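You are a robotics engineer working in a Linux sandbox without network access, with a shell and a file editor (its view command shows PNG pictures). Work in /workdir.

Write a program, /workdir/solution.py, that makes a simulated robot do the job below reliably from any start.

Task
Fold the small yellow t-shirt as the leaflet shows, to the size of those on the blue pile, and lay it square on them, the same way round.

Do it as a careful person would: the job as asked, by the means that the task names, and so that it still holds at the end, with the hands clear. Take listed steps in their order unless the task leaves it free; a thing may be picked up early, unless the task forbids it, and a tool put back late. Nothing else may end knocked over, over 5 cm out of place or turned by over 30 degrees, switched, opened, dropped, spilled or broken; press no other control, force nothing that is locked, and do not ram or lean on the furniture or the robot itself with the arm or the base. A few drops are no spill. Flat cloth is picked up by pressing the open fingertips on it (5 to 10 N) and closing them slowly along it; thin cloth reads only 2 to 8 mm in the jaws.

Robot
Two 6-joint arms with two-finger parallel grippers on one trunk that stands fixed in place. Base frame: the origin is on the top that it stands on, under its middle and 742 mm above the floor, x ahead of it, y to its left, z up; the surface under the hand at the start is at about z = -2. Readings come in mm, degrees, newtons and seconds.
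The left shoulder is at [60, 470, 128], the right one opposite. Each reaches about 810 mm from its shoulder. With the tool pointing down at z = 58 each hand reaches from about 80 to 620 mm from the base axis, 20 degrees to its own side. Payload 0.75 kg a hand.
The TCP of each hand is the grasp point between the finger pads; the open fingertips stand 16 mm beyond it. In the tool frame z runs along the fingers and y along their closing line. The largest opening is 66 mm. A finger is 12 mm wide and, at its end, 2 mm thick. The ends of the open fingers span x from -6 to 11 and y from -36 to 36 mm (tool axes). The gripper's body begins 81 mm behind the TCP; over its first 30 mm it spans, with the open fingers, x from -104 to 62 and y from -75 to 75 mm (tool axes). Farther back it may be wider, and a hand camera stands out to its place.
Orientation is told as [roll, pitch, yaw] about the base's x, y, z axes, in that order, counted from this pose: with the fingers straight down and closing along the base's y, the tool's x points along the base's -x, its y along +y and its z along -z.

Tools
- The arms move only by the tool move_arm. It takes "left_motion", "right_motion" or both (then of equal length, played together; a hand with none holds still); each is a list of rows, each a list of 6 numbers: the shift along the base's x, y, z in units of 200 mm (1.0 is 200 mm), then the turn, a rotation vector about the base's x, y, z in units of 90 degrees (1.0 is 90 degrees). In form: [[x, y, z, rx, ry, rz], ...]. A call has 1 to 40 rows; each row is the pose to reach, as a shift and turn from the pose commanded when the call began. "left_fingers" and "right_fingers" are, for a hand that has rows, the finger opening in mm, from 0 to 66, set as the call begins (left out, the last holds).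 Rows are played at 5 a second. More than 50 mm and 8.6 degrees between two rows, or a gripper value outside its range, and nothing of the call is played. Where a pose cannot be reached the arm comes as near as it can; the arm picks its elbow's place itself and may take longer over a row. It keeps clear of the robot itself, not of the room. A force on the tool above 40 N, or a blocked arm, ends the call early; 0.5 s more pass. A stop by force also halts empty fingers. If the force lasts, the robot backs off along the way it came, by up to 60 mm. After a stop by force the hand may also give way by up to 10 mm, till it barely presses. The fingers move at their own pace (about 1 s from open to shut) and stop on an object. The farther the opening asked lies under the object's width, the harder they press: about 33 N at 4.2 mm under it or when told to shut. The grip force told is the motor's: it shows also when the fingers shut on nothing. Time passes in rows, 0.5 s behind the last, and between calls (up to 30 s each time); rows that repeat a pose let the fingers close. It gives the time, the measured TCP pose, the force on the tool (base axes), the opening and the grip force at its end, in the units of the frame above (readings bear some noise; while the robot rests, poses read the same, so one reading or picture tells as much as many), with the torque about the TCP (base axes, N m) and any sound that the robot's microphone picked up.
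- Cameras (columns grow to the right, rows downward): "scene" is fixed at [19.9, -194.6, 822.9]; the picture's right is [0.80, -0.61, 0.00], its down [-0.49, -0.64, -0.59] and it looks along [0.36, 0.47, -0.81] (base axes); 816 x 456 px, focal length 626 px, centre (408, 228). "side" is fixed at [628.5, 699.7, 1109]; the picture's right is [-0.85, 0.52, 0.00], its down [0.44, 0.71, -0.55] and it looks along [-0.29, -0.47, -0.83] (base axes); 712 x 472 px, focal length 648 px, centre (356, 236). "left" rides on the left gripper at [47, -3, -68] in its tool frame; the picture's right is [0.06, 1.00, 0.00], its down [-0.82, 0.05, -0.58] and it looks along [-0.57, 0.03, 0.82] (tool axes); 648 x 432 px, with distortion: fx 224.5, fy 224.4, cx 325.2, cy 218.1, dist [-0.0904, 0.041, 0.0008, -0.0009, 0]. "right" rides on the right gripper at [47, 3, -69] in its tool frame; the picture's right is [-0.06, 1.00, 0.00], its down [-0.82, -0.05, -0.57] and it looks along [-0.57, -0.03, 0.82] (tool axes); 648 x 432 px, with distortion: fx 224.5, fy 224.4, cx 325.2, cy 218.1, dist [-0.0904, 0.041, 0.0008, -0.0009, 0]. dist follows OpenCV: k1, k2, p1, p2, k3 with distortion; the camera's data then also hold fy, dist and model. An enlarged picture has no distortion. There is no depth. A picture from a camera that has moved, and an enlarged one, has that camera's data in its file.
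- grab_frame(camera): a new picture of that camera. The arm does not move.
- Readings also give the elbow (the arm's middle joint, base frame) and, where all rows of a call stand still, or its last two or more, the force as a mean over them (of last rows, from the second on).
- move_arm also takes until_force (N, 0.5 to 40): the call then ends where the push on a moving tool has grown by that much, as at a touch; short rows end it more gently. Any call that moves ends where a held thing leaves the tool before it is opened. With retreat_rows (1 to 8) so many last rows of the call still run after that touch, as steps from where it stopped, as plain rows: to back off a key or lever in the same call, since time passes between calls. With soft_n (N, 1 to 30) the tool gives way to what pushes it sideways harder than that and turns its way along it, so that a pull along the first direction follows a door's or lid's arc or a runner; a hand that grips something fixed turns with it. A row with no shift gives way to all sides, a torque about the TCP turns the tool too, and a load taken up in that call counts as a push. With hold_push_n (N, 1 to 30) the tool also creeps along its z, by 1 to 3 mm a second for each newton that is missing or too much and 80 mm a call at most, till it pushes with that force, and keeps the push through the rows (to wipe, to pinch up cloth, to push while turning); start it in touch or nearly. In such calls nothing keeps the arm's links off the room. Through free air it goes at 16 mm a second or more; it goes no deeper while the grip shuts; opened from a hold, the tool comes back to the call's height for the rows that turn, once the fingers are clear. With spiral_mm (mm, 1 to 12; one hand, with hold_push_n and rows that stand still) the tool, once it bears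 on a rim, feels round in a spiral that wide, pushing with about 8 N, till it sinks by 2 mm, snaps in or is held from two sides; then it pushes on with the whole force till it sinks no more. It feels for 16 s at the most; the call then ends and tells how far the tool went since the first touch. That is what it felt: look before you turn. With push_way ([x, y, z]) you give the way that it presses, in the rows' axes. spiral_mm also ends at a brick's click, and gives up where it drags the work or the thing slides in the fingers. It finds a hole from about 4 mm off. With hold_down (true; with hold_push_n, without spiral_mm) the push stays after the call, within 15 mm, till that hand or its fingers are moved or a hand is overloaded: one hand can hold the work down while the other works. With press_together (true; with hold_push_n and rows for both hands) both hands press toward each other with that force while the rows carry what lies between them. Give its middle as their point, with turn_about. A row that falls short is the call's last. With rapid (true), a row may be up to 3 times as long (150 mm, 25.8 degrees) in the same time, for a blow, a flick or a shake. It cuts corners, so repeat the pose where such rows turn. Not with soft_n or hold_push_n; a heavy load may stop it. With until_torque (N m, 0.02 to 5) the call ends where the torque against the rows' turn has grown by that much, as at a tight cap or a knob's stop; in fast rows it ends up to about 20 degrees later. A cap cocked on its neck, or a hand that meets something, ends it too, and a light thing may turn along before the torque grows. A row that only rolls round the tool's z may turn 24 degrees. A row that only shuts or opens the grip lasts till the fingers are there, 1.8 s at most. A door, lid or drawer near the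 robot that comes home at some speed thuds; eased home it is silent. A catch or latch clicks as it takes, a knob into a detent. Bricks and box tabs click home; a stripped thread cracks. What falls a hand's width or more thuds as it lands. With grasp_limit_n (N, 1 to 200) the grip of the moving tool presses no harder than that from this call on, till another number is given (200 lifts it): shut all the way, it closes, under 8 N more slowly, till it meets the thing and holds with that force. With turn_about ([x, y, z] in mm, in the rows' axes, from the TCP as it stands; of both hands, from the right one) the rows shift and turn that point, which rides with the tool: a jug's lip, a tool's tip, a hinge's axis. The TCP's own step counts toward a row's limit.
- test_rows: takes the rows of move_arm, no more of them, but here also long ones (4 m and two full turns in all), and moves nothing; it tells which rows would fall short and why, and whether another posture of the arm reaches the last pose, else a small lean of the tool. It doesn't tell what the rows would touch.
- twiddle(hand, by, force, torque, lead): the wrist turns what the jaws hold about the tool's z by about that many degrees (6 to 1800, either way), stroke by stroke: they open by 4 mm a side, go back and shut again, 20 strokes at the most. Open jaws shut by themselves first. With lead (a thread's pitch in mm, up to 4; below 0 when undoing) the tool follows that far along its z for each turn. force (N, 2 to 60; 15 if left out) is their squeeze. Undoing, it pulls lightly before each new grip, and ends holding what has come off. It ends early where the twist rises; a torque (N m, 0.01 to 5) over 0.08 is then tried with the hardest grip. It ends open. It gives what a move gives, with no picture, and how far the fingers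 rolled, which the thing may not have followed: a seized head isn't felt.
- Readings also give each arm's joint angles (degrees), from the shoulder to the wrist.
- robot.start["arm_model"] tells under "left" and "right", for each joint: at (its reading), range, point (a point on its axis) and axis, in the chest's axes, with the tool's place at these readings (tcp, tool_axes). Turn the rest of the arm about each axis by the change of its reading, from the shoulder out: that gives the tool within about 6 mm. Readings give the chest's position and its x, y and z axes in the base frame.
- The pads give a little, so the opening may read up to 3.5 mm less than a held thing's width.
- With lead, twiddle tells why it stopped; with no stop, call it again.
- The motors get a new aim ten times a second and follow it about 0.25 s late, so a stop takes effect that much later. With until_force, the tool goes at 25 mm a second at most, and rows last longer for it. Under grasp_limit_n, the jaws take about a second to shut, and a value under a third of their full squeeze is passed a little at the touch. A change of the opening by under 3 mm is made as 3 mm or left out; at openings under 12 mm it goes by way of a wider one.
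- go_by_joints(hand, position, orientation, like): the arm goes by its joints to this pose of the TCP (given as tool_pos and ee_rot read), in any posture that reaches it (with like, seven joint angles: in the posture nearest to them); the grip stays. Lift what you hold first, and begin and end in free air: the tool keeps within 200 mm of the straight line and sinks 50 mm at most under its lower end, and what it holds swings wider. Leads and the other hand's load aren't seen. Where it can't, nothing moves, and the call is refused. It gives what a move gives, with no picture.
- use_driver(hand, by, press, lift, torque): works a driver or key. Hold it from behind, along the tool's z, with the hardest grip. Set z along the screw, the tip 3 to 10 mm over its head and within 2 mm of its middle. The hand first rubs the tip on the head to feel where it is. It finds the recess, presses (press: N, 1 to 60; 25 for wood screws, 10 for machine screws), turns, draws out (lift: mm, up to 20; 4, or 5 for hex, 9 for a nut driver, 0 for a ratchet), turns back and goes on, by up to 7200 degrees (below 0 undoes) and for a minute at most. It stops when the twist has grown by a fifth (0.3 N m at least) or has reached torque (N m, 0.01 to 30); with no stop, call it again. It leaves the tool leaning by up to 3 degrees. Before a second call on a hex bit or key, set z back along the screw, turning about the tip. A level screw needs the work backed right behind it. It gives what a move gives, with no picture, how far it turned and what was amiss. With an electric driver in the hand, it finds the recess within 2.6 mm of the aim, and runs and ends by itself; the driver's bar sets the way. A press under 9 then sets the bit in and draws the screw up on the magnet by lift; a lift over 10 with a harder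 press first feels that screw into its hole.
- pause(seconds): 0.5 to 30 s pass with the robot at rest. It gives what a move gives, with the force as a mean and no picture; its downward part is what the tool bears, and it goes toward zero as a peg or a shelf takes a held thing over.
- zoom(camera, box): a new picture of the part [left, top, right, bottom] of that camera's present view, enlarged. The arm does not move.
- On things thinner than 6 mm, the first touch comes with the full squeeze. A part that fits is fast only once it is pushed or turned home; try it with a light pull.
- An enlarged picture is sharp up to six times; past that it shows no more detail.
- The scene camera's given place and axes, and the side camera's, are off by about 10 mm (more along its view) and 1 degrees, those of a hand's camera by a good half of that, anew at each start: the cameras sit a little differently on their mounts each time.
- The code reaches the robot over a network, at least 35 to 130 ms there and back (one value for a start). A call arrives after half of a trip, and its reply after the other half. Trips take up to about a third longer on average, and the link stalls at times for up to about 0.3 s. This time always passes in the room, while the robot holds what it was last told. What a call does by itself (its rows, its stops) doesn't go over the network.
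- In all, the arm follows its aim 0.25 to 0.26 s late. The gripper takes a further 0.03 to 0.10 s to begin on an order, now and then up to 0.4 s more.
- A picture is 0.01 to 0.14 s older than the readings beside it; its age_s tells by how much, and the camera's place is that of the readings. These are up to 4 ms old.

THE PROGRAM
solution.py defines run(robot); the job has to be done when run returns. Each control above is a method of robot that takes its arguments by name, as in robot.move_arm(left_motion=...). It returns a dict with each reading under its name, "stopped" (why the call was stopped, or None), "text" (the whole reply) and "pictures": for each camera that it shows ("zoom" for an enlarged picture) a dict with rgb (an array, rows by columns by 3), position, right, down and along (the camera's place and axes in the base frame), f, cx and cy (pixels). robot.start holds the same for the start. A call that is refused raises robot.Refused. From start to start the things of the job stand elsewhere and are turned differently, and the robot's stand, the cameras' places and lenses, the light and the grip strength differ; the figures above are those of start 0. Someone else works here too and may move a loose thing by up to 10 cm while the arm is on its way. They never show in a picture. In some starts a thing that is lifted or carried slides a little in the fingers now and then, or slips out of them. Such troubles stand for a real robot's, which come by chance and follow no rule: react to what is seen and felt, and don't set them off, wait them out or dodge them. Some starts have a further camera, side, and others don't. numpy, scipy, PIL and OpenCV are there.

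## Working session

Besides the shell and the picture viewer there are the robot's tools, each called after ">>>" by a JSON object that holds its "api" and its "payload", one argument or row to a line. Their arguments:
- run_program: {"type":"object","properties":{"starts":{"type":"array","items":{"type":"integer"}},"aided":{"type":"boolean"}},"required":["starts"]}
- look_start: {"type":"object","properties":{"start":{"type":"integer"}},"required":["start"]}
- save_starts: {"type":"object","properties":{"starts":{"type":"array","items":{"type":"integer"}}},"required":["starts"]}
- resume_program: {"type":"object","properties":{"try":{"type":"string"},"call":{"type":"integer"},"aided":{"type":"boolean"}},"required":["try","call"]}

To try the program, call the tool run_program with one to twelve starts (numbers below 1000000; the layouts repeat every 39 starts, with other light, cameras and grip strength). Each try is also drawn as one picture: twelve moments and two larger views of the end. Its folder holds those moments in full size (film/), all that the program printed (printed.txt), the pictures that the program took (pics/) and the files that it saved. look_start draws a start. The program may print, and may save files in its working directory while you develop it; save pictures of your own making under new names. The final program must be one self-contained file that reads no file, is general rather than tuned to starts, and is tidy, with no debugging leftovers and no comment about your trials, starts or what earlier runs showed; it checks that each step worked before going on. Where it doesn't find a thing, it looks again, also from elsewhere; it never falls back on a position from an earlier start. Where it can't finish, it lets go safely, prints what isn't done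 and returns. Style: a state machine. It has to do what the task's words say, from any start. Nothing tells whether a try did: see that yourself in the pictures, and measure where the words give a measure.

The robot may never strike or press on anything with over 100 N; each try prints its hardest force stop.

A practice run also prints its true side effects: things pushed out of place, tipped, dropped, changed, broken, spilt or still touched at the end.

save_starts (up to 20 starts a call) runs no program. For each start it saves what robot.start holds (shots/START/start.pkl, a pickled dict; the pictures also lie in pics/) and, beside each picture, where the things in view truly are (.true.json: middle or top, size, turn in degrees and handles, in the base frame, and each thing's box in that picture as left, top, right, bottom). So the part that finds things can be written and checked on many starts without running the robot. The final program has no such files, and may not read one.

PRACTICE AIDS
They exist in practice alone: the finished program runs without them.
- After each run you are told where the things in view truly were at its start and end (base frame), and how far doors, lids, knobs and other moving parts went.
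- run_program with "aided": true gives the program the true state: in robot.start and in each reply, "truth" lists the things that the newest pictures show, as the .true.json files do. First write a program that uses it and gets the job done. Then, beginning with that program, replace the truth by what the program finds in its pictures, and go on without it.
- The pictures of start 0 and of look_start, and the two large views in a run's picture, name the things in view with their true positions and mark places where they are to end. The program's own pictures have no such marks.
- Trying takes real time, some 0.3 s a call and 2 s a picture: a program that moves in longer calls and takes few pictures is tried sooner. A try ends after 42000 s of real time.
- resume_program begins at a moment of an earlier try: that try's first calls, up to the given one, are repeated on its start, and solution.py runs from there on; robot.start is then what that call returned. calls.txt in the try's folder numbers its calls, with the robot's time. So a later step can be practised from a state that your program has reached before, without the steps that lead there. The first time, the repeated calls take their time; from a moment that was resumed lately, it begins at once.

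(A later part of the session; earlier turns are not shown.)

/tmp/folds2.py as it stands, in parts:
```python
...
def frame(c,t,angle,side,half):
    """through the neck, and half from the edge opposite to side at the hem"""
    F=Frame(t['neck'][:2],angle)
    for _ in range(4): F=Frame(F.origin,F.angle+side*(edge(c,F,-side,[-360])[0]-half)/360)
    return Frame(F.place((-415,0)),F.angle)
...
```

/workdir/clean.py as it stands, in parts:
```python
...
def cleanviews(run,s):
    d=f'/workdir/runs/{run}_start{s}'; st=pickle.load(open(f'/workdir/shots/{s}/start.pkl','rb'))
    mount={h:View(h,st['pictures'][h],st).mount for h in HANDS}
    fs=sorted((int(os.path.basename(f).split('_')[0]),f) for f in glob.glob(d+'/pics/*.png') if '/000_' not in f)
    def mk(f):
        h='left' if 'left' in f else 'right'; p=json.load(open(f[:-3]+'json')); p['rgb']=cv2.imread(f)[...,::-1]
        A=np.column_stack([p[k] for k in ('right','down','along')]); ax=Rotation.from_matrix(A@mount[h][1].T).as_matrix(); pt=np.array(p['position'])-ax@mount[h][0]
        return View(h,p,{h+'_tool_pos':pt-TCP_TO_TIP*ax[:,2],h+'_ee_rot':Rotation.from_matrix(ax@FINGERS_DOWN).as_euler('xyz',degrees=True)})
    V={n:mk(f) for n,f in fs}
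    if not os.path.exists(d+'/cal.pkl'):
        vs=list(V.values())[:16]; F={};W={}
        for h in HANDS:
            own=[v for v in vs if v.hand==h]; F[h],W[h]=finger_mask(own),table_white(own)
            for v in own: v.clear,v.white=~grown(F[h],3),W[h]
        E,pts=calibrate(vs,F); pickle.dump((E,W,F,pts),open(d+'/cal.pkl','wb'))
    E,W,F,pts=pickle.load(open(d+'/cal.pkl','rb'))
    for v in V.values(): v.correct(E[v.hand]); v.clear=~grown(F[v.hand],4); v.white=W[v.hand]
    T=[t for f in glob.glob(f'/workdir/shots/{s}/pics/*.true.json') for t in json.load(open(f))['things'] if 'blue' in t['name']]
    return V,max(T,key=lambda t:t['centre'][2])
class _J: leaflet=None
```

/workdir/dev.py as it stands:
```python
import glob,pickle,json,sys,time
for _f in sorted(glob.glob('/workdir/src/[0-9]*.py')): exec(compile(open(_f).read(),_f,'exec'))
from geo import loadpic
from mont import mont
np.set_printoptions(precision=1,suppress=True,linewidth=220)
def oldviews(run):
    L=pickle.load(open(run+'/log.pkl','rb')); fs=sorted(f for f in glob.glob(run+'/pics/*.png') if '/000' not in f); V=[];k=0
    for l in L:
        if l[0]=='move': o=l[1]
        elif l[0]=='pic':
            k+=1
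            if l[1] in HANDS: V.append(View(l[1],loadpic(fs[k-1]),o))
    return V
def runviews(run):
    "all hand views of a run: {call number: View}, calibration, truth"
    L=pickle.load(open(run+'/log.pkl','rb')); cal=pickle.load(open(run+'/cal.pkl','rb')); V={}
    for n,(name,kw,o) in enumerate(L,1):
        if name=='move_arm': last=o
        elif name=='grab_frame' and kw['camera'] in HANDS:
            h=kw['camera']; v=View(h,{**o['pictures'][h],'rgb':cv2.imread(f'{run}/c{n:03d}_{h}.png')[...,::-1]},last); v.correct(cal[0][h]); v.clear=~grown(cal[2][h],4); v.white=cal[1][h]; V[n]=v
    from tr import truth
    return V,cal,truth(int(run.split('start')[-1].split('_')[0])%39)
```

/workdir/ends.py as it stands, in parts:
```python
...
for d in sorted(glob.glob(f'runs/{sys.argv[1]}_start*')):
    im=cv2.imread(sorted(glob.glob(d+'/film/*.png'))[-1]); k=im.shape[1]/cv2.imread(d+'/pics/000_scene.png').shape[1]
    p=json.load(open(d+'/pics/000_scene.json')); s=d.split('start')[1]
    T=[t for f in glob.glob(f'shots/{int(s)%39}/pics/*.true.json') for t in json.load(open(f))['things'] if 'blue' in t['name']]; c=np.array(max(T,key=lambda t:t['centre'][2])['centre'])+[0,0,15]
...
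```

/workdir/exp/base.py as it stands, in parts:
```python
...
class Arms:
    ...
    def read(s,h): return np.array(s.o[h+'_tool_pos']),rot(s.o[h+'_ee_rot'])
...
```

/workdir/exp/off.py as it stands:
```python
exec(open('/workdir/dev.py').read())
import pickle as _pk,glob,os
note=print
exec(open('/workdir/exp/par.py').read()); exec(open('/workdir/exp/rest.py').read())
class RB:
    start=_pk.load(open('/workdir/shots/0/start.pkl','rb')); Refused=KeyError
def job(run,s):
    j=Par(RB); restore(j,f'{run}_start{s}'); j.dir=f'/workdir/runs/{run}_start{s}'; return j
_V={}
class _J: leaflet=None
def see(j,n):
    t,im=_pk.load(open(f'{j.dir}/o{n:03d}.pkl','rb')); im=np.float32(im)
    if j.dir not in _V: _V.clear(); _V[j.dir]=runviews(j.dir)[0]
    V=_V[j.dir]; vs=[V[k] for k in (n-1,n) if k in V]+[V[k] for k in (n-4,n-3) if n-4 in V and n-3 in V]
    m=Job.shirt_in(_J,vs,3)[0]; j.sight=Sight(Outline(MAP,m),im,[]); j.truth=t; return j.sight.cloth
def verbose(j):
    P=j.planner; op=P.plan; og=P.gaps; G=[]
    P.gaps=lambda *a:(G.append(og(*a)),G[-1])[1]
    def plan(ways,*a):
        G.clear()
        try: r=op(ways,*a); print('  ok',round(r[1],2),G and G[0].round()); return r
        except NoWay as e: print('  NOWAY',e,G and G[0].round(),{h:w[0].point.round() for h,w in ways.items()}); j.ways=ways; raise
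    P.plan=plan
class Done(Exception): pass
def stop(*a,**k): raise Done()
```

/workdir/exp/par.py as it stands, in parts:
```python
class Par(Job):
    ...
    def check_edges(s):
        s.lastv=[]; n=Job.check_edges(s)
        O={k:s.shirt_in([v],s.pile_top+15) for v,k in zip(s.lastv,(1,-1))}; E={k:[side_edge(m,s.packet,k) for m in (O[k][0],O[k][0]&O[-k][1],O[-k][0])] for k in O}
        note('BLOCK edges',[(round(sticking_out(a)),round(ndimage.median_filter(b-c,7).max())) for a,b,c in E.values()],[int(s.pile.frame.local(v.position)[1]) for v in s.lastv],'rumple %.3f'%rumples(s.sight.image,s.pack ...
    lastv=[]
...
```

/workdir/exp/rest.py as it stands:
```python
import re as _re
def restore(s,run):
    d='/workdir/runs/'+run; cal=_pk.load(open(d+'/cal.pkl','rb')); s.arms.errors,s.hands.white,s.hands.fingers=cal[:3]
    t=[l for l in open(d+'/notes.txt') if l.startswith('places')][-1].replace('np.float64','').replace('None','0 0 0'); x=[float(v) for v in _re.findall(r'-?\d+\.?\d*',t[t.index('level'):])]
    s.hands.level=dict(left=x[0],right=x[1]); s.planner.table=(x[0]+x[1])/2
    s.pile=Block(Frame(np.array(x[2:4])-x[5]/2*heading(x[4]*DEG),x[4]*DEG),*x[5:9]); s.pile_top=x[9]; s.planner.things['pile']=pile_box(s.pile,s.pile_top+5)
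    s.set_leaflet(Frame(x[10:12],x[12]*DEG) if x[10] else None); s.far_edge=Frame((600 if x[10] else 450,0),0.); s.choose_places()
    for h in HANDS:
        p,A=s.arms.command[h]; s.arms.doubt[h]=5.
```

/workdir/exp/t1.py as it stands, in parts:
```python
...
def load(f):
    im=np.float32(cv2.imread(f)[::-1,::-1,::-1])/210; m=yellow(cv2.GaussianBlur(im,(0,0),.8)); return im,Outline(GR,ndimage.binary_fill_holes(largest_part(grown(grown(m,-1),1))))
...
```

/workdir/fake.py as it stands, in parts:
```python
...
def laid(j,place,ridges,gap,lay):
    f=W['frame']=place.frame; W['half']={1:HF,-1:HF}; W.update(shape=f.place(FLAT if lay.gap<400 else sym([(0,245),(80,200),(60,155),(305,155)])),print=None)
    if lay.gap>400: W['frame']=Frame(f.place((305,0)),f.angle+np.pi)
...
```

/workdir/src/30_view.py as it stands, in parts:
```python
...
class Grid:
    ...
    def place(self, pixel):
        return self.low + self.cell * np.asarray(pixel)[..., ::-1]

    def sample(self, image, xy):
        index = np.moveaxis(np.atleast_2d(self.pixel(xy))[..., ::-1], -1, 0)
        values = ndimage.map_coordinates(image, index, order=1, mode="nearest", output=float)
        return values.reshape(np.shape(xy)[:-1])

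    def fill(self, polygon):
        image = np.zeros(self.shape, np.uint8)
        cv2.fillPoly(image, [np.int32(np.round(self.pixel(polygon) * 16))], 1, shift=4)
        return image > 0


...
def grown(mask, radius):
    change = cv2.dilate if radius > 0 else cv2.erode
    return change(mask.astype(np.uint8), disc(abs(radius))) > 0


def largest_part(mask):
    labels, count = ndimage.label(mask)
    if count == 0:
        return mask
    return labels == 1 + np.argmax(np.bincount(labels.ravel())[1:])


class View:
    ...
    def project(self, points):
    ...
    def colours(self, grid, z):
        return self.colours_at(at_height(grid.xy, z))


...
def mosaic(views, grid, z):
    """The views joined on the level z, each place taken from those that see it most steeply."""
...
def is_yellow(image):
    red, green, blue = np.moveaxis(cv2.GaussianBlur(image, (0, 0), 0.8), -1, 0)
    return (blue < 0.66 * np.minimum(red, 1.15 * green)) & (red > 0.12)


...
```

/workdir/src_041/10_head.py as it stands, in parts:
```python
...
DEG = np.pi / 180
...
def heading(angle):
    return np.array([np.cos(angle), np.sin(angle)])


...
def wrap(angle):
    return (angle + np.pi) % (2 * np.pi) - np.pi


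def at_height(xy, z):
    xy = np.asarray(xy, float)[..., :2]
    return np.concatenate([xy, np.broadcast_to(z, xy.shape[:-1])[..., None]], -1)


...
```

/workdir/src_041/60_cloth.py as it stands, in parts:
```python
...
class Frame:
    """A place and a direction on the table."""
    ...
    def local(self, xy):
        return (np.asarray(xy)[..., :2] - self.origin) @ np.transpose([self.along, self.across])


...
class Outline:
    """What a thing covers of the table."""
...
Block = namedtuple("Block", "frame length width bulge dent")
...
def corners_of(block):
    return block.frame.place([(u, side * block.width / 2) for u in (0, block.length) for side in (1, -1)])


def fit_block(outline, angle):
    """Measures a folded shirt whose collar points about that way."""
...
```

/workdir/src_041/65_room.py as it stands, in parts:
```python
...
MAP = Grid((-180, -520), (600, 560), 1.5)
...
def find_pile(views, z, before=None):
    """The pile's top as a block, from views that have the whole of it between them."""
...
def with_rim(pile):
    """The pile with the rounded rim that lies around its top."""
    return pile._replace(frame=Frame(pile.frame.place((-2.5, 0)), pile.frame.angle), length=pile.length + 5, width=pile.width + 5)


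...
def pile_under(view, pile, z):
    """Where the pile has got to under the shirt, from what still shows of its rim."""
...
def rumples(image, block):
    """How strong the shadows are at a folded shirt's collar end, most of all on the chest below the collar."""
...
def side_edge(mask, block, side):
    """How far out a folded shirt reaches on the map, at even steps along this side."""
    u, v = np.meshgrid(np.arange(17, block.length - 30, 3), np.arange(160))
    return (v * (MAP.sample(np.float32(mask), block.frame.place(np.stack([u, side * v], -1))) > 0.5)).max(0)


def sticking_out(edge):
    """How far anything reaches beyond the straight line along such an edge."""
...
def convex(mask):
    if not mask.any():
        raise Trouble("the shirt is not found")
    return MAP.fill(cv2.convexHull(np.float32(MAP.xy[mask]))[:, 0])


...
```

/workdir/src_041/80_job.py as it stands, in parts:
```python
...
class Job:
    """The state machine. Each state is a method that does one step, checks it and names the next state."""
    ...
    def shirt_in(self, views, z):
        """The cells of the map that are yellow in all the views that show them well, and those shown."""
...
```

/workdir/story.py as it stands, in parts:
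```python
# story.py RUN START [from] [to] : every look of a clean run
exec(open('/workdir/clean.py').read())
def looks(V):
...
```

View /workdir/v/b.png

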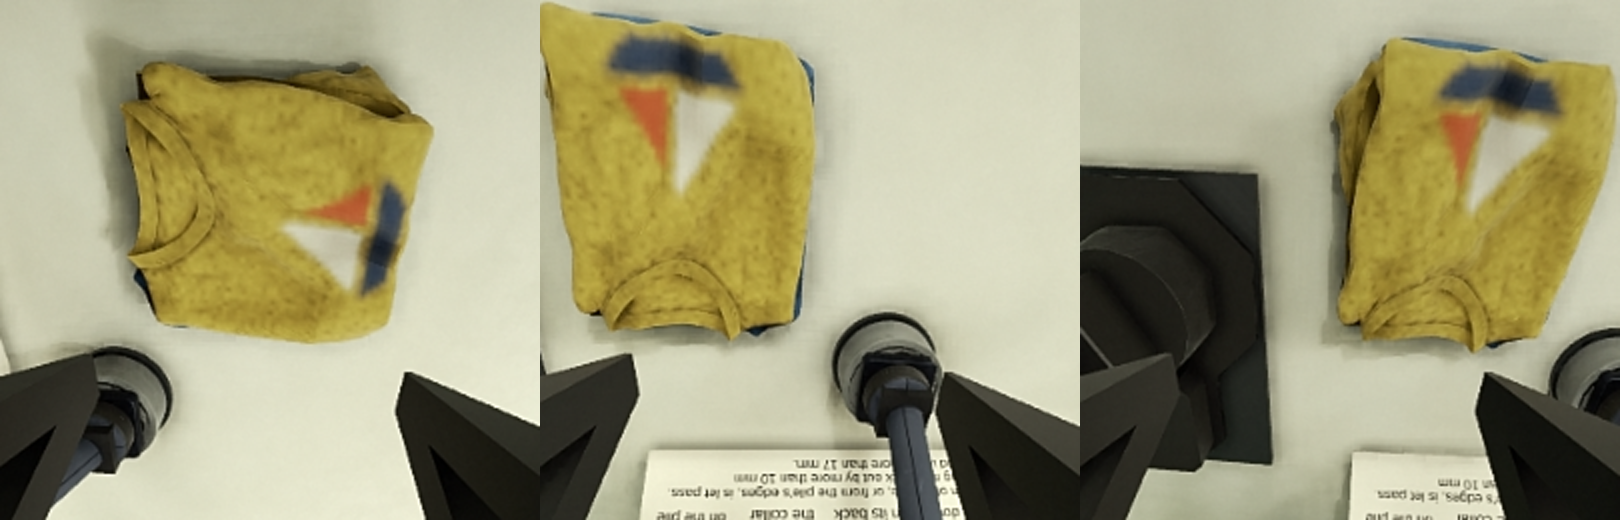

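```bash
cd /workdir; cat > end041.py <<'E'
# start: pile x,y,z,yaw ; hem,hem,cuff,cuff ; neck
END={144264:([318,-133,27,-77],[[379,-40,51],[411,-150,45],[326,-77,54],[304,-80,47]],[403,-101,42]),
396318:([253,-132,29,-93],[[339,-55,43],[349,-139,49],[278,-139,55],[199,-76,51]],[329,-132,58]),
679957:([171,-151,28,-96],[[262,-107,54],[260,-205,49],[190,-165,43],[150,-54,51]],[256,-166,51]),
624131:([159,-247,29,-107],[[266,-244,48],[228,-288,49],[193,-292,55],[173,-217,44]],[241,-263,45]),
594756:([264,-235,31,-97],[[354,-213,50],[355,-289,49],[301,-223,46],[242,-161,60]],[354,-256,49]),
324445:([124,-212,24,-83],[[204,-145,41],[220,-241,43],[110,-200,39],[137,-154,48]],[222,-195,37]),
277864:([92,-215,26,-94],[[189,-175,45],[185,-246,51],[111,-181,50],[85,-210,41]],[185,-226,49]),
50534:([143,184,21,87],[[56,160,41],[43,219,46],[148,241,54],[107,193,37]],[47,195,42]),
482140:([174,-245,24,-121],[[283,-270,41],[234,-307,46],[168,-291,44],[199,-229,51]],[245,-304,43]),
426606:([52,-196,30,-98],[[141,-167,54],[136,-231,50],[86,-234,50],[54,-152,50]],[152,-202,43]),
648101:([190,-201,27,-63],[[247,-130,51],[299,-200,45],[206,-174,45],[142,-165,68]],[280,-164,40]),
364347:([186,182,23,110],[[145,82,47],[87,178,48],[179,172,47],[214,192,38]],[126,157,45])}
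E
sed -i "s|    return V,max(T,key=lambda t:t\['centre'\]\[2\])|    return V,max(T,key=lambda t:t['centre'][2],default=None)|" clean.py
cat > ver2.py <<'E'
exec(open('/workdir/clean.py').read())
run=sys.argv[1]; exec(open(f'end{run}.py').read()); ims=[]; ends=[]
for s,(B,own,neck) in END.items():
    d=f'runs/{run}_start{s}'; V,b=cleanviews(run,s); top=B[2]+10.5; ks=list(V)
    single=[k for k in ks if k-1 not in V and k+1 not in V]; v=V[single[-3]]
    F=Frame(B[:2],(B[3]+90)*DEG); true=Block(Frame(F.place((-229/2,0)),F.angle),229,189,0,0)
    for k in single[-4::-1]:
        try: pile=find_pile([V[k]],top,true)
        except Trouble: pile=None
        if pile and pile.dent<15 and not is_yellow(V[k].colours(MAP,top)[0])[MAP.fill(corners_of(pile))].mean()>.1: break
    pile=with_rim(pile_under(v,pile,top)); z=top+20
    cl=Outline(MAP,convex(Job.shirt_in(_J,[v],z)[0])); im=mosaic([v],MAP,z); pk=fit_block(cl,pile.frame.angle)
    off=pile.frame.local(corners_of(pk))-pile.frame.local(corners_of(pile)); u,w=F.local(cl.rim).T
    print(s,single[-3:],b and b['size'][:2],'shirt %dx%d bulge %d'%(pk.length,pk.width,pk.bulge),'turn %d'%(wrap(pk.frame.angle-F.angle)/DEG),'corner off(seen) %d'%abs(off).max(),'edges vs true',np.int_([u.min()+114.5,u.max()-114.5,w.min()+94.5,w.max()-94.5]),'neck',np.int_([*F.local(neck),neck[2]-top]),'own',np.int_(np.c_[F.local(own),np.array(own)[:,2]-top]).tolist(),'rumple %.3f'%rumples(im,pk))
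    uu,vv=np.meshgrid(np.arange(150,-150,-.72),np.arange(135,-135,-.72),indexing='ij'); P=pile.frame.place(np.stack([uu+pile.length/2,vv],-1))
    c=cv2.remap(v.rgb,np.float32(v.project(at_height(P,z))),None,cv2.INTER_CUBIC)[...,::-1].copy()
    cv2.rectangle(c,(int((135-pile.width/2)/.72),int((150-pile.length/2)/.72)),(int((135+pile.width/2)/.72),int((150+pile.length/2)/.72)),(0,0,255),1)
    cv2.putText(c,str(s),(3,16),0,.6,(0,0,255),2); ims.append(c)
    im=cv2.imread(sorted(glob.glob(d+'/film/*.png'))[-1]); h0,w0=cv2.imread(d+'/pics/000_scene.png').shape[:2]; k=min(im.shape[1]/w0,im.shape[0]/h0); p=json.load(open(d+'/pics/000_scene.json'))
    l=(np.array(B[:3])+[0,0,15]-p['position'])@np.column_stack([p[k] for k in('right','down','along')]); cx,cy=k*l[:2]/l[2]*p['f']+[im.shape[1]/2,im.shape[0]/2]; r=k*165*p['f']/l[2]
    c=cv2.warpAffine(im,np.array([[200/r,0,200-cx*200/r],[0,200/r,180-cy*200/r]]),(400,360),flags=cv2.INTER_CUBIC); cv2.putText(c,str(s),(3,16),0,.6,(0,0,255),2); ends.append(c)
for nm,I in (('a',ims),('b',ends)):
    while len(I)%4: I.append(I[0]*0)
    cv2.imwrite(f'v/{nm}{run}.png',np.vstack([np.hstack(I[i:i+4]) for i in range(0,len(I),4)]))
E
python3 ver2.py 041
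```

```text
144264 [262, 264, 266] [189.0, 229.0] shirt 215x181 bulge 3 turn 0 corner off(seen) 5 edges vs true [ -3 -15  -2  -4] neck [90 12  4] own [[80, 76, 13], [86, -37, 7], [20, 52, 16], [-1, 54, 9]] rumple 0.137
396318 [836, 838, 840] [189.0, 229.0] shirt 219x184 bulge 1 turn 7 corner off(seen) 12 edges vs true [ -5   0 -13  -2] neck [75  3 18] own [[81, 81, 3], [96, -1, 9], [25, -5, 15], [-56, 53, 11]] rumple 0.116
679957 [679, 681, 683] [189.0, 229.0] shirt 214x184 bulge 4 turn -3 corner off(seen) 8 edges vs true [  0 -16  -5   0] neck [86 -6 12] own [[85, 53, 15], [94, -44, 10], [20, -11, 4], [-31, 94, 12]] rumple 0.157
624131 [287, 289, 291] [189.0, 229.0] shirt 206x170 bulge 2 turn 0 corner off(seen) 8 edges vs true [12 -8  5 -9] neck [83  8  5] own [[101, 34, 8], [77, -19, 9], [45, -33, 15], [4, 32, 4]] rumple 0.098
594756 [227, 229, 232] [189.0, 229.0] shirt 210x178 bulge 4 turn -3 corner off(seen) 7 edges vs true [ 8 -9 -2 -2] neck [91 -9  7] own [[86, 32, 8], [96, -42, 7], [35, 16, 4], [-30, 70, 18]] rumple 0.095
324445 [496, 498, 500] [189.0, 229.0] shirt 210x185 bulge 6 turn 3 corner off(seen) 10 edges vs true [12 -6 -4  3] neck [99  4  2] own [[87, 56, 6], [91, -40, 8], [-12, 13, 4], [19, 55, 13]] rumple 0.094
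277864 [249, 252, 254] [189.0, 229.0] shirt 209x181 bulge 2 turn 3 corner off(seen) 9 edges vs true [  4 -11  -3  -2] neck [93 -4 12] own [[93, 46, 8], [94, -24, 14], [16, 35, 13], [-7, 4, 4]] rumple 0.094
50534 [768, 770, 772] None shirt 208x173 bulge 2 turn 1 corner off(seen) 7 edges vs true [14 -1 10  0] neck [96 -5 10] own [[85, 28, 9], [101, -29, 14], [-2, -57, 22], [36, -7, 5]] rumple 0.104
482140 [418, 420, 422] [189.0, 229.0] shirt 211x169 bulge 4 turn 1 corner off(seen) 10 edges vs true [13 -1  8 -5] neck [ 91 -14   8] own [[106, 34, 6], [83, -22, 11], [18, -42, 9], [13, 26, 16]] rumple 0.098
426606 [674, 676, 678] [189.0, 229.0] shirt 212x175 bulge 4 turn 4 corner off(seen) 8 edges vs true [ 3 -8 -2 -2] neck [99  7  2] own [[84, 41, 13], [88, -22, 9], [38, -32, 9], [-4, 43, 9]] rumple 0.091
648101 [234, 236, 238] [189.0, 229.0] shirt 214x179 bulge 4 turn 0 corner off(seen) 3 edges vs true [ 5 -7  0 -2] neck [96 -7  2] own [[83, 37, 13], [97, -48, 7], [26, 16, 7], [-26, 53, 30]] rumple 0.130
364347 [243, 246, 248] [189.0, 229.0] shirt 214x185 bulge 2 turn 2 corner off(seen) 5 edges vs true [-10 -14  -3  -1] neck [64  2 11] own [[72, 79, 13], [94, -30, 14], [9, 7, 13], [-29, 0, 4]] rumple 0.141
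```

View /workdir/v/a041.png

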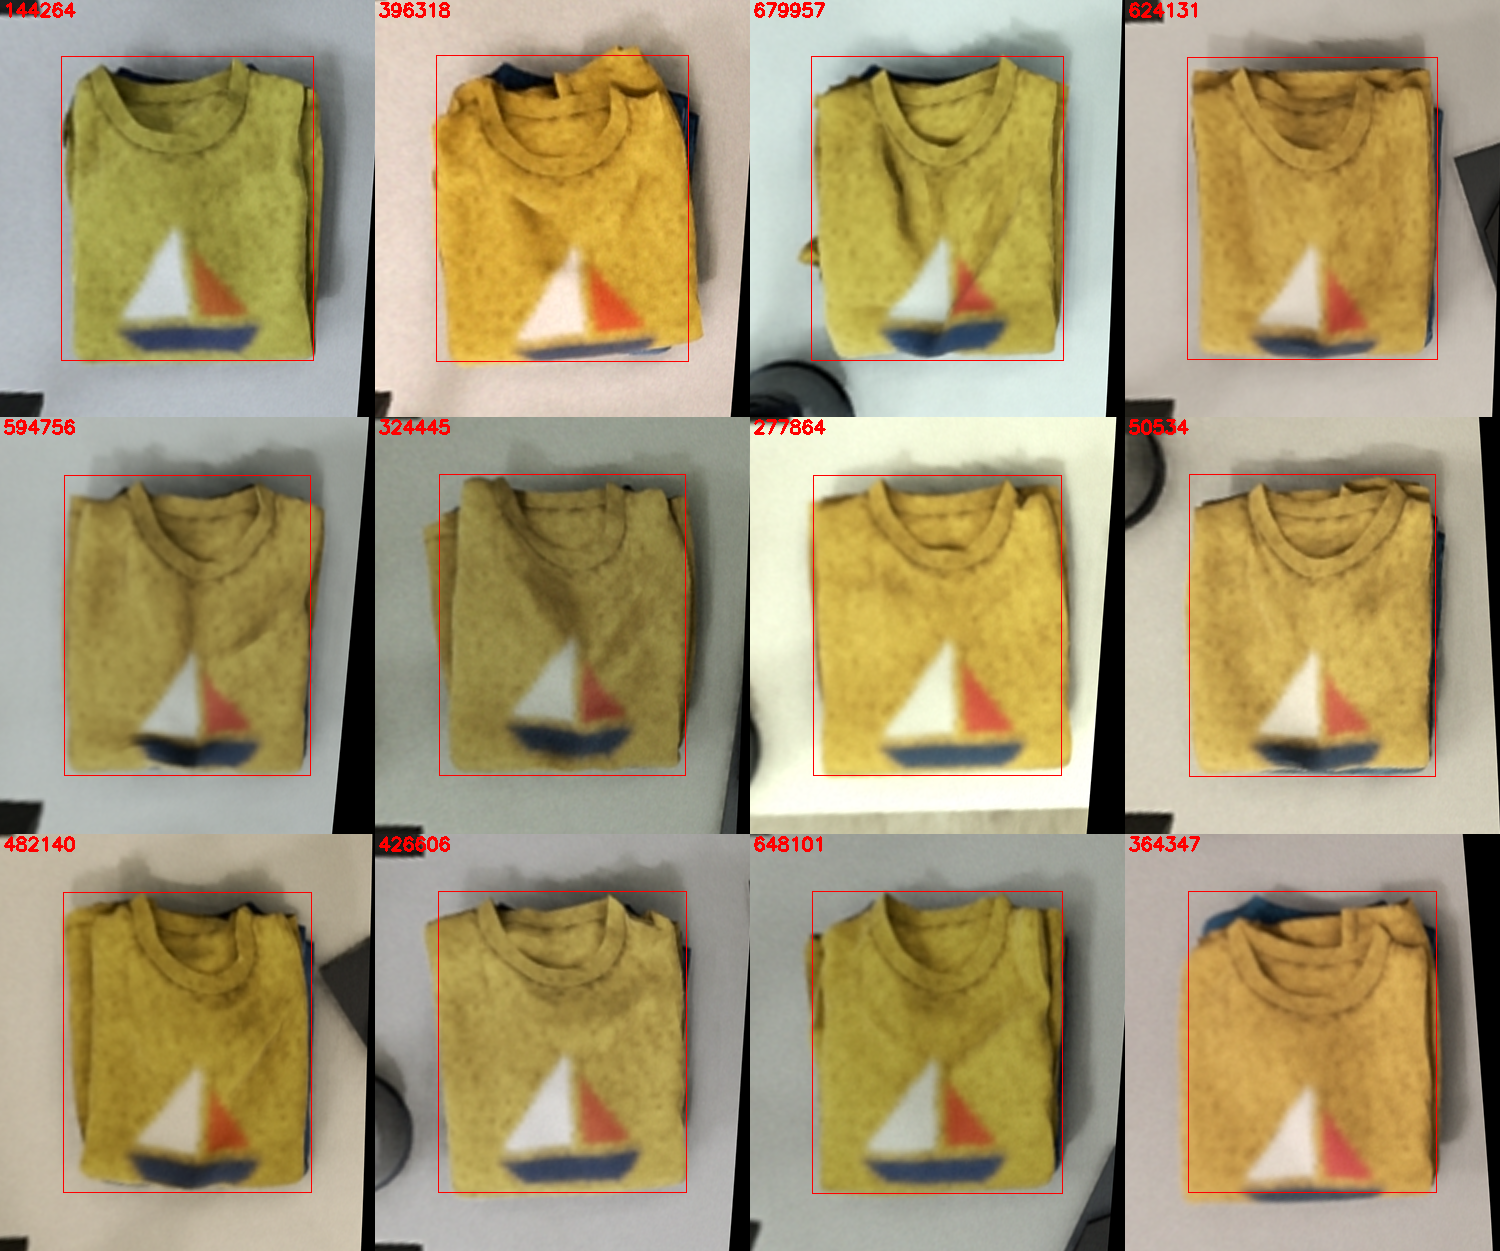

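View /workdir/v/b041.png

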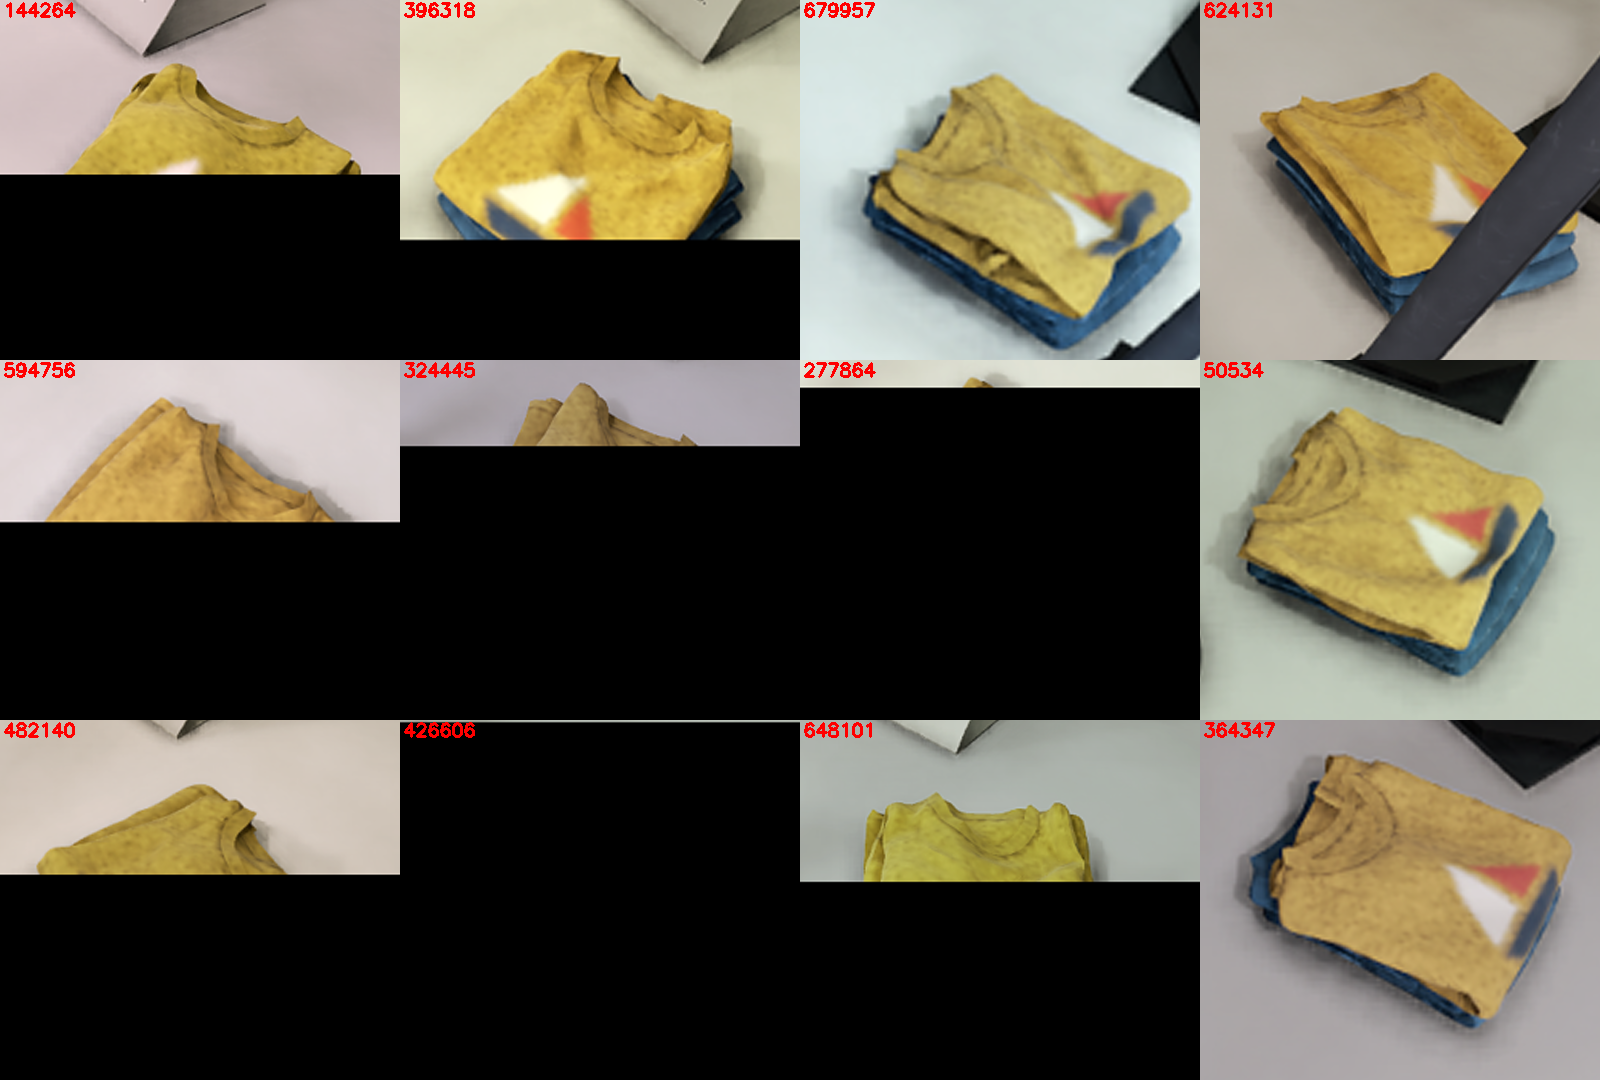

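```bash
cd /workdir; cat > /tmp/collect.py <<'E'
exec(open('/workdir/exp/off.py').read())
R=[]
for run in ['026','027','028','030','031','032','033']:
  for d in sorted(glob.glob(f'runs/{run}_*')):
    if not os.path.exists(d+'/cal.pkl') or not os.path.exists(d+'/log.pkl'): continue
    lines=open(d+'/notes.txt').read().split('\n')
    if not any(l.startswith('BLOCK laid') for l in lines): continue
    L=pickle.load(open(d+'/log.pkl','rb')); V=runviews(d)[0]; n=0
    def tr(n,k):
        for nm,kw,o in L[:n][::-1]:
            for t in o.get('truth') or []:
                if k in t['name'] and (k!='blue' or t['centre'][2]>17): return t
    for l in lines:
        if l.startswith('#') and ('pic left' in l or 'pic right' in l): n=int(l.split()[0][1:])
        if l.startswith('BLOCK laid') and not l.endswith('uncurl'):
            b,y=tr(n,'blue'),tr(n,'yellow'); top=b['foot_top_z'][1]; z=top+20
            try:
                m=Job.shirt_in(_J,[V[n]],z)[0]; pk=fit_block(Outline(MAP,convex(m)),(b['yaw']+90)*DEG)
            except Trouble: continue
            if not(195<pk.length<245 and 160<pk.width<205): continue
            R.append(dict(id=f'{run}/{d[14:]}/{n}',im=np.float16(mosaic([V[n]],MAP,z)),pk=(pk.frame.origin,pk.frame.angle,*pk[1:]),neck=pk.frame.local(y['neck']),nz=y['neck'][2]-top,hem=pk.frame.local(y['own_corners']),top=y['top_z']-top,next=l.split()[-1]))
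pickle.dump(R,open('/tmp/laid.pkl','wb')); print(len(R))
E
time python3 /tmp/collect.py
cat > /tmp/cuff.py <<'E'
exec(open('/workdir/clean.py').read()); exec(open('end041.py').read())
for s,(B,own,neck) in END.items():
    V,b=cleanviews('041',s); top=B[2]+10.5; single=[k for k in V if k-1 not in V and k+1 not in V][-3:]
    pk=fit_block(Outline(MAP,convex(Job.shirt_in(_J,[V[single[0]]],top+20)[0])),(B[3]+90)*DEG)
    O={s:Job.shirt_in(_J,[V[k]],top+15) for s,k in zip((1,-1),single[1:])}
    E={k:[side_edge(m,pk,k) for m in (O[k][0],O[k][0]&O[-k][1],O[-k][0])] for k in O}
    raw={s:largest_part(is_yellow(V[k].colours(MAP,top+15)[0])&V[k].colours(MAP,top+15)[1]) for s,k in zip((1,-1),single[1:])}
    print(s,[(round(sticking_out(a)),round(ndimage.median_filter(b-c,7).max())) for a,b,c in E.values()],'raw',[round(sticking_out(side_edge(raw[k],pk,k))) for k in raw],'looks',sum(k+1 in V for k in V))
E
python3 /tmp/cuff.py
```

```text
114
144264 [(2, 3), (2, 3)] raw [2, 2] looks 38
396318 [(3, 4), (3, 3)] raw [3, 3] looks 96
679957 [(13, 3), (2, 7)] raw [13, 2] looks 84
624131 [(3, 5), (2, 0)] raw [3, 2] looks 38
594756 [(2, 7), (1, 5)] raw [2, 1] looks 26
324445 [(2, 6), (3, 7)] raw [2, 3] looks 58
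277864 [(1, 7), (2, 6)] raw [1, 2] looks 34
50534 [(2, 3), (1, 6)] raw [2, 1] looks 96
482140 [(3, 7), (3, 2)] raw [3, 3] looks 46
426606 [(2, 5), (1, 4)] raw [2, 1] looks 72
648101 [(2, 6), (2, 6)] raw [2, 2] looks 35
364347 [(1, 6), (2, 7)] raw [1, 2] looks 25
real	1m1.237s
user	0m58.240s
sys	0m2.315s
```

```bash
cd /workdir; cat > /tmp/setb.py <<'E'
exec(open('/workdir/clean.py').read()); exec(open('end041.py').read())
R=pickle.load(open('/tmp/laid.pkl','rb'))
if not R[-1]['id'].startswith('041'):
  for s,(B,own,neck) in END.items():
    V,b=cleanviews('041',s); top=B[2]+10.5; k=[k for k in V if k-1 not in V and k+1 not in V][-3]
    pk=fit_block(Outline(MAP,convex(Job.shirt_in(_J,[V[k]],top+20)[0])),(B[3]+90)*DEG)
    R.append(dict(id=f'041/{s}/{k}',im=np.float16(mosaic([V[k]],MAP,top+20)),pk=(pk.frame.origin,pk.frame.angle,*pk[1:]),neck=pk.frame.local(neck),nz=neck[2]-top,hem=pk.frame.local(own),top=0,next='finish'))
  pickle.dump(R,open('/tmp/laid.pkl','wb'))
def collar(image, block, us, ra, rb):
    shade = np.log(image[..., 0] + 0.02)
    dark = np.clip(cv2.GaussianBlur(shade, (0, 0), 3) - cv2.GaussianBlur(shade, (0, 0), 0.8), -0.04, 0.04) / 0.04
    dark *= grown(is_yellow(image), -2)
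    tried = np.array(list(itertools.product(us, range(-44, 45, 2), ra, rb)))
    arc = heading(np.linspace(115, 245, 21) * DEG).T
    p = np.mean([MAP.sample(dark, block.frame.place(tried[:, None, :2] + (block.length, 0) + (tried[:, None, 2:] - band) * arc)) for band in (0, 11)], (0, 2))
    t=tried[p.argmax()]; return t[2]-t[0],t[1],round(p.max(),2)
rows=[]
for r in R:
    pk=Block(Frame(*r['pk'][:2]),*r['pk'][2:]); im=np.float32(r['im'])
    rows.append((round(pk.length-r['neck'][0]),r['id'],r['next'],'v',round(r['neck'][1]),'z',round(r['nz']),'L',round(pk.length),'old',*collar(im,pk,range(-14,15,2),range(36,57,5),range(42,59,4)),'new',*collar(im,pk,range(-44,15,2),range(36,57,5),range(42,59,4)),'rum %.3f'%rumples(im,pk)))
for r in sorted(rows): print(*r)
E
python3 /tmp/setb.py
```

```text
-1 032/1740/255 take_off v 26 z 6 L 201 old 55 14 0.48 new 56 16 0.53 rum 0.089
0 032/1740/238 square_up v 24 z 7 L 206 old 58 12 0.46 new 58 14 0.52 rum 0.091
1 033/1810/275 check_edges v 9 z 8 L 207 old 63 12 0.22 new 62 10 0.25 rum 0.089
2 033/1810/261 square_up v 11 z 7 L 209 old 38 12 0.26 new 78 14 0.27 rum 0.094
3 028/1615/235 finish v 10 z 15 L 208 old 58 4 0.32 new 57 4 0.32 rum 0.085
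4 031/1708/230 take_off v -28 z 13 L 212 old 65 -36 0.27 new 80 -32 0.32 rum 0.138
5 028/1615/220 square_up v 10 z 15 L 209 old 55 10 0.24 new 72 4 0.28 rum 0.080
5 041/426606/674 finish v 7 z 2 L 212 old 65 -6 0.25 new 64 -6 0.34 rum 0.091
6 026/1548/247 finish v 3 z 13 L 208 old 70 -6 0.38 new 71 -4 0.45 rum 0.116
6 028/1618/163 square_up v -1 z 7 L 207 old 63 -8 0.2 new 81 -8 0.25 rum 0.117
6 028/1630/253 square_up v 20 z 9 L 201 old 64 18 0.26 new 66 8 0.35 rum 0.097
6 028/1632/201 finish v 7 z 7 L 204 old 44 12 0.32 new 44 12 0.32 rum 0.114
6 031/1704/225 take_off v -18 z 7 L 208 old 57 -2 0.25 new 57 -2 0.28 rum 0.161
7 026/1530/508 take_off v 40 z 16 L 206 old 37 36 0.26 new 78 30 0.35 rum 0.185
7 027/1567/507 finish v 18 z 6 L 214 old 70 18 0.34 new 69 18 0.37 rum 0.095
7 031/1684/276 take_off v 15 z 17 L 200 old 70 -4 0.42 new 69 2 0.42 rum 0.129
7 032/1762/252 square_up v 7 z 6 L 204 old 68 4 0.36 new 66 4 0.4 rum 0.141
7 033/1818/230 square_up v 6 z 7 L 202 old 65 0 0.31 new 64 0 0.32 rum 0.106
8 026/1548/233 square_up v 2 z 14 L 209 old 70 -6 0.36 new 73 -6 0.49 rum 0.119
8 028/1630/268 finish v 17 z 8 L 207 old 70 6 0.23 new 73 6 0.47 rum 0.110
8 032/1723/269 square_up v 18 z 10 L 204 old 70 10 0.43 new 69 10 0.55 rum 0.132
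8 032/1745/195 square_up v -15 z 10 L 214 old 65 -10 0.31 new 64 -10 0.37 rum 0.107
8 032/1762/290 take_off v 7 z 6 L 203 old 70 0 0.34 new 71 0 0.42 rum 0.163
9 026/1528/259 take_off v 3 z 7 L 199 old 58 -4 0.24 new 70 2 0.27 rum 0.105
9 026/1548/216 square_up v 2 z 14 L 211 old 68 -8 0.44 new 68 -6 0.46 rum 0.090
9 027/1597/158 square_up v 7 z 8 L 211 old 40 8 0.28 new 40 8 0.28 rum 0.094
9 027/1597/172 finish v 8 z 8 L 212 old 53 0 0.27 new 52 0 0.28 rum 0.088
9 031/1684/262 square_up v 14 z 18 L 203 old 70 -4 0.43 new 70 -4 0.43 rum 0.137
9 032/1723/253 square_up v 18 z 10 L 201 old 68 10 0.39 new 66 8 0.49 rum 0.120
9 032/1723/291 check_edges v 16 z 9 L 204 old 70 8 0.36 new 71 8 0.44 rum 0.131
9 032/1745/209 check_edges v -14 z 10 L 214 old 65 -6 0.35 new 64 -8 0.42 rum 0.082
9 032/1762/275 square_up v 6 z 6 L 203 old 68 0 0.38 new 68 0 0.39 rum 0.137
9 033/1818/246 square_up v 6 z 6 L 204 old 68 0 0.29 new 69 -4 0.36 rum 0.110
9 033/1822/199 check_edges v 16 z 7 L 202 old 63 10 0.22 new 64 4 0.35 rum 0.098
9 041/144264/262 finish v 16 z 4 L 216 old 64 0 0.34 new 64 0 0.34 rum 0.137
10 028/1618/175 square_up v 0 z 6 L 207 old 63 -8 0.18 new 81 -8 0.25 rum 0.115
10 028/1620/221 take_off v 2 z 7 L 210 old 70 -12 0.26 new 66 -2 0.32 rum 0.100
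10 031/1680/216 square_up v 1 z 7 L 214 old 28 6 0.21 new 81 2 0.27 rum 0.136
10 031/1680/230 square_up v 3 z 7 L 213 old 26 6 0.2 new 79 0 0.3 rum 0.129
10 031/1684/248 square_up v 14 z 19 L 199 old 70 -6 0.41 new 70 -6 0.41 rum 0.145
10 031/1690/162 take_off v 1 z 10 L 211 old 66 -24 0.19 new 80 -16 0.35 rum 0.126
10 041/277864/249 finish v -6 z 12 L 209 old 65 -8 0.26 new 64 -8 0.29 rum 0.094
10 041/648101/234 finish v -7 z 2 L 215 old 24 -4 0.24 new 83 -6 0.37 rum 0.130
11 026/1523/388 finish v 10 z 6 L 210 old 70 4 0.39 new 69 4 0.43 rum 0.160
11 027/1585/223 finish v 13 z 1 L 210 old 49 2 0.25 new 78 4 0.28 rum 0.107
11 027/1595/511 take_off v 1 z 4 L 211 old 28 -4 0.21 new 64 -8 0.31 rum 0.098
11 028/1604/187 square_up v -12 z 2 L 201 old 68 -6 0.38 new 67 -6 0.51 rum 0.097
11 028/1618/190 take_off v -1 z 7 L 209 old 65 -10 0.24 new 84 -10 0.27 rum 0.109
11 028/1620/206 square_up v 1 z 4 L 219 old 66 -2 0.24 new 65 -2 0.32 rum 0.091
11 028/1627/444 finish v 1 z 3 L 209 old 59 0 0.18 new 88 -6 0.28 rum 0.123
11 031/1682/217 square_up v 2 z 7 L 197 old 66 -4 0.27 new 81 -4 0.34 rum 0.136
11 031/1715/189 check_edges v 15 z 12 L 210 old 59 14 0.25 new 75 6 0.27 rum 0.089
11 033/1799/198 square_up v -2 z 9 L 201 old 60 0 0.38 new 65 -12 0.42 rum 0.099
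12 027/1588/469 take_off v 20 z 13 L 195 old 60 22 0.42 new 64 6 0.44 rum 0.112
12 027/1594/174 take_off v 35 z 5 L 213 old 65 32 0.32 new 62 32 0.37 rum 0.103
12 027/1595/234 take_off v 15 z 4 L 215 old 62 40 0.19 new 62 40 0.21 rum 0.116
12 028/1627/430 square_up v -2 z 2 L 204 old 68 -10 0.35 new 68 -10 0.45 rum 0.089
12 028/1634/210 square_up v -9 z 6 L 208 old 58 -6 0.48 new 58 -6 0.48 rum 0.118
12 028/1634/224 finish v -11 z 6 L 205 old 58 -8 0.35 new 58 -8 0.35 rum 0.132
12 031/1680/244 check_edges v 4 z 9 L 215 old 64 4 0.27 new 73 0 0.33 rum 0.134
12 031/1682/206 square_up v 3 z 7 L 198 old 65 0 0.38 new 65 2 0.43 rum 0.122
12 033/1799/210 take_off v -2 z 12 L 203 old 63 -6 0.32 new 64 -8 0.35 rum 0.112
12 033/1822/184 square_up v 13 z 7 L 210 old 62 14 0.34 new 65 2 0.38 rum 0.091
12 033/1827/230 square_up v 4 z 6 L 200 old 65 -4 0.47 new 64 -4 0.5 rum 0.089
12 041/324445/496 finish v 4 z 2 L 211 old 64 -6 0.37 new 64 -6 0.37 rum 0.094
13 027/1567/222 take_off v 4 z 6 L 198 old 34 4 0.3 new 73 -6 0.33 rum 0.123
13 027/1592/285 square_up v 17 z 8 L 207 old 70 14 0.48 new 70 14 0.58 rum 0.106
13 027/1595/496 square_up v 1 z 5 L 213 old 30 -4 0.18 new 83 -18 0.34 rum 0.105
13 031/1682/229 take_off v 3 z 7 L 198 old 66 -4 0.29 new 66 -4 0.34 rum 0.130
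13 032/1783/239 check_edges v 4 z 17 L 205 old 40 6 0.25 new 84 4 0.3 rum 0.122
13 033/1818/261 check_edges v 6 z 6 L 208 old 68 6 0.24 new 76 -6 0.28 rum 0.132
13 033/1827/245 take_off v 6 z 6 L 201 old 70 -8 0.33 new 69 -8 0.33 rum 0.102
14 028/1604/200 finish v -13 z 5 L 207 old 70 -8 0.28 new 71 -8 0.48 rum 0.093
14 032/1783/223 square_up v 3 z 18 L 206 old 68 4 0.27 new 81 2 0.36 rum 0.120
14 033/1806/208 take_off v -29 z 14 L 200 old 62 -26 0.22 new 81 -34 0.32 rum 0.147
14 041/594756/227 finish v -5 z 8 L 210 old 68 -16 0.33 new 68 -16 0.33 rum 0.095
15 027/1585/208 square_up v 10 z 1 L 214 old 68 2 0.24 new 68 2 0.35 rum 0.103
15 027/1592/300 finish v 17 z 8 L 212 old 70 16 0.22 new 72 14 0.5 rum 0.119
15 028/1620/191 square_up v -1 z 5 L 220 old 62 6 0.28 new 68 -4 0.36 rum 0.103
15 028/1634/196 square_up v -8 z 6 L 209 old 61 -6 0.43 new 61 -6 0.43 rum 0.112
15 032/1747/221 square_up v -1 z 10 L 207 old 48 -8 0.35 new 48 -8 0.35 rum 0.093
15 041/679957/679 finish v 3 z 12 L 215 old 66 -18 0.06 new 94 -4 0.25 rum 0.157
16 027/1569/223 finish v 20 z 4 L 208 old 66 18 0.23 new 72 8 0.34 rum 0.087
16 028/1635/205 finish v 11 z 1 L 210 old 63 4 0.21 new 75 4 0.3 rum 0.090
16 032/1721/222 square_up v 11 z 6 L 198 old 68 14 0.51 new 68 14 0.51 rum 0.093
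16 041/50534/768 finish v -12 z 10 L 208 old 68 -10 0.28 new 67 -10 0.36 rum 0.104
17 026/1524/213 finish v 2 z 6 L 212 old 27 -20 0.28 new 27 -20 0.28 rum 0.107
17 032/1747/235 square_up v -2 z 9 L 209 old 50 -8 0.31 new 95 -12 0.32 rum 0.143
18 026/1529/208 finish v 4 z 6 L 214 old 68 6 0.33 new 68 6 0.39 rum 0.075
18 031/1692/221 check_edges v 12 z 7 L 214 old 65 -4 0.3 new 65 -4 0.35 rum 0.118
18 032/1744/255 check_edges v -2 z 6 L 207 old 68 -8 0.52 new 67 -8 0.6 rum 0.083
18 032/1779/247 check_edges v -8 z 6 L 206 old 56 -16 0.22 new 88 -8 0.3 rum 0.139
19 028/1635/188 square_up v 9 z 1 L 214 old 66 4 0.19 new 77 4 0.3 rum 0.097
20 026/1521/602 square_up v 6 z 24 L 209 old 50 2 0.43 new 50 2 0.43 rum 0.141
20 026/1521/615 square_up v 8 z 24 L 207 old 50 4 0.33 new 50 4 0.33 rum 0.135
20 026/1550/453 square_up v -3 z 18 L 207 old 61 -2 0.36 new 61 -2 0.36 rum 0.110
20 026/1550/468 square_up v -5 z 17 L 209 old 63 -2 0.31 new 82 -14 0.32 rum 0.108
20 031/1678/185 check_edges v 14 z 13 L 214 old 64 18 0.12 new 82 10 0.31 rum 0.101
20 031/1699/226 take_off v -15 z 20 L 211 old 53 -24 0.49 new 53 -24 0.49 rum 0.103
20 032/1779/232 square_up v -9 z 6 L 208 old 62 2 0.33 new 62 2 0.33 rum 0.136
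20 033/1827/215 square_up v 0 z 6 L 207 old 54 -2 0.4 new 54 0 0.43 rum 0.090
21 032/1744/239 square_up v -3 z 6 L 209 old 66 -8 0.38 new 66 -8 0.38 rum 0.092
21 032/1747/256 take_off v -4 z 6 L 209 old 53 -4 0.25 new 98 -12 0.29 rum 0.155
22 026/1521/627 finish v 8 z 24 L 209 old 49 4 0.29 new 86 6 0.35 rum 0.138
22 026/1550/483 finish v -6 z 17 L 209 old 70 -12 0.27 new 89 -14 0.3 rum 0.108
22 041/482140/418 finish v -16 z 8 L 211 old 58 -8 0.24 new 86 -16 0.3 rum 0.098
23 026/1555/350 take_off v 27 z 22 L 214 old 70 38 0.27 new 76 24 0.48 rum 0.120
23 041/624131/287 finish v 11 z 6 L 207 old 35 -4 0.39 new 35 -4 0.39 rum 0.098
25 026/1530/367 take_off v 50 z 19 L 208 old 39 42 0.31 new 39 42 0.31 rum 0.229
25 026/1552/458 square_up v -9 z 14 L 203 old 26 0 0.14 new 100 -14 0.35 rum 0.167
26 027/1574/245 finish v 6 z 12 L 210 old 50 2 0.32 new 50 2 0.32 rum 0.137
28 027/1574/228 square_up v 8 z 12 L 212 old 50 0 0.28 new 82 -10 0.3 rum 0.151
28 033/1795/204 check_edges v -5 z 5 L 210 old 46 -2 0.09 new 88 -22 0.33 rum 0.141
29 026/1552/471 finish v -10 z 15 L 212 old 46 -6 0.14 new 95 -16 0.36 rum 0.165
30 032/1721/236 square_up v 6 z 6 L 209 old 48 -8 0.23 new 86 0 0.37 rum 0.130
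32 032/1721/248 check_edges v 6 z 6 L 211 old 63 -6 0.18 new 91 0 0.36 rum 0.141
32 041/364347/243 finish v 1 z 12 L 215 old 46 -4 0.24 new 83 -4 0.39 rum 0.141
32 041/396318/836 finish v -1 z 18 L 219 old 60 4 0.13 new 93 -2 0.3 rum 0.116
34 032/1726/235 square_up v -1 z 20 L 202 old 43 -2 0.28 new 95 -6 0.33 rum 0.106
35 032/1726/250 square_up v -1 z 18 L 204 old 32 0 0.24 new 74 -4 0.39 rum 0.114
37 033/1804/186 check_edges v 25 z 8 L 216 old 48 16 0.33 new 86 8 0.42 rum 0.152
39 032/1726/266 check_edges v -4 z 9 L 209 old 65 -4 0.22 new 80 -10 0.38 rum 0.142
47 028/1614/216 take_off v -24 z 34 L 212 old 66 -24 0.23 new 66 -22 0.37 rum 0.164
51 028/1614/686 take_off v -8 z 28 L 200 old 29 30 0.3 new 80 30 0.45 rum 0.222
54 028/1618/360 finish v -17 z 39 L 215 old 68 -10 0.21 new 68 -10 0.21 rum 0.198
57 028/1614/202 square_up v -24 z 31 L 210 old 68 -18 0.46 new 67 -18 0.49 rum 0.134
```

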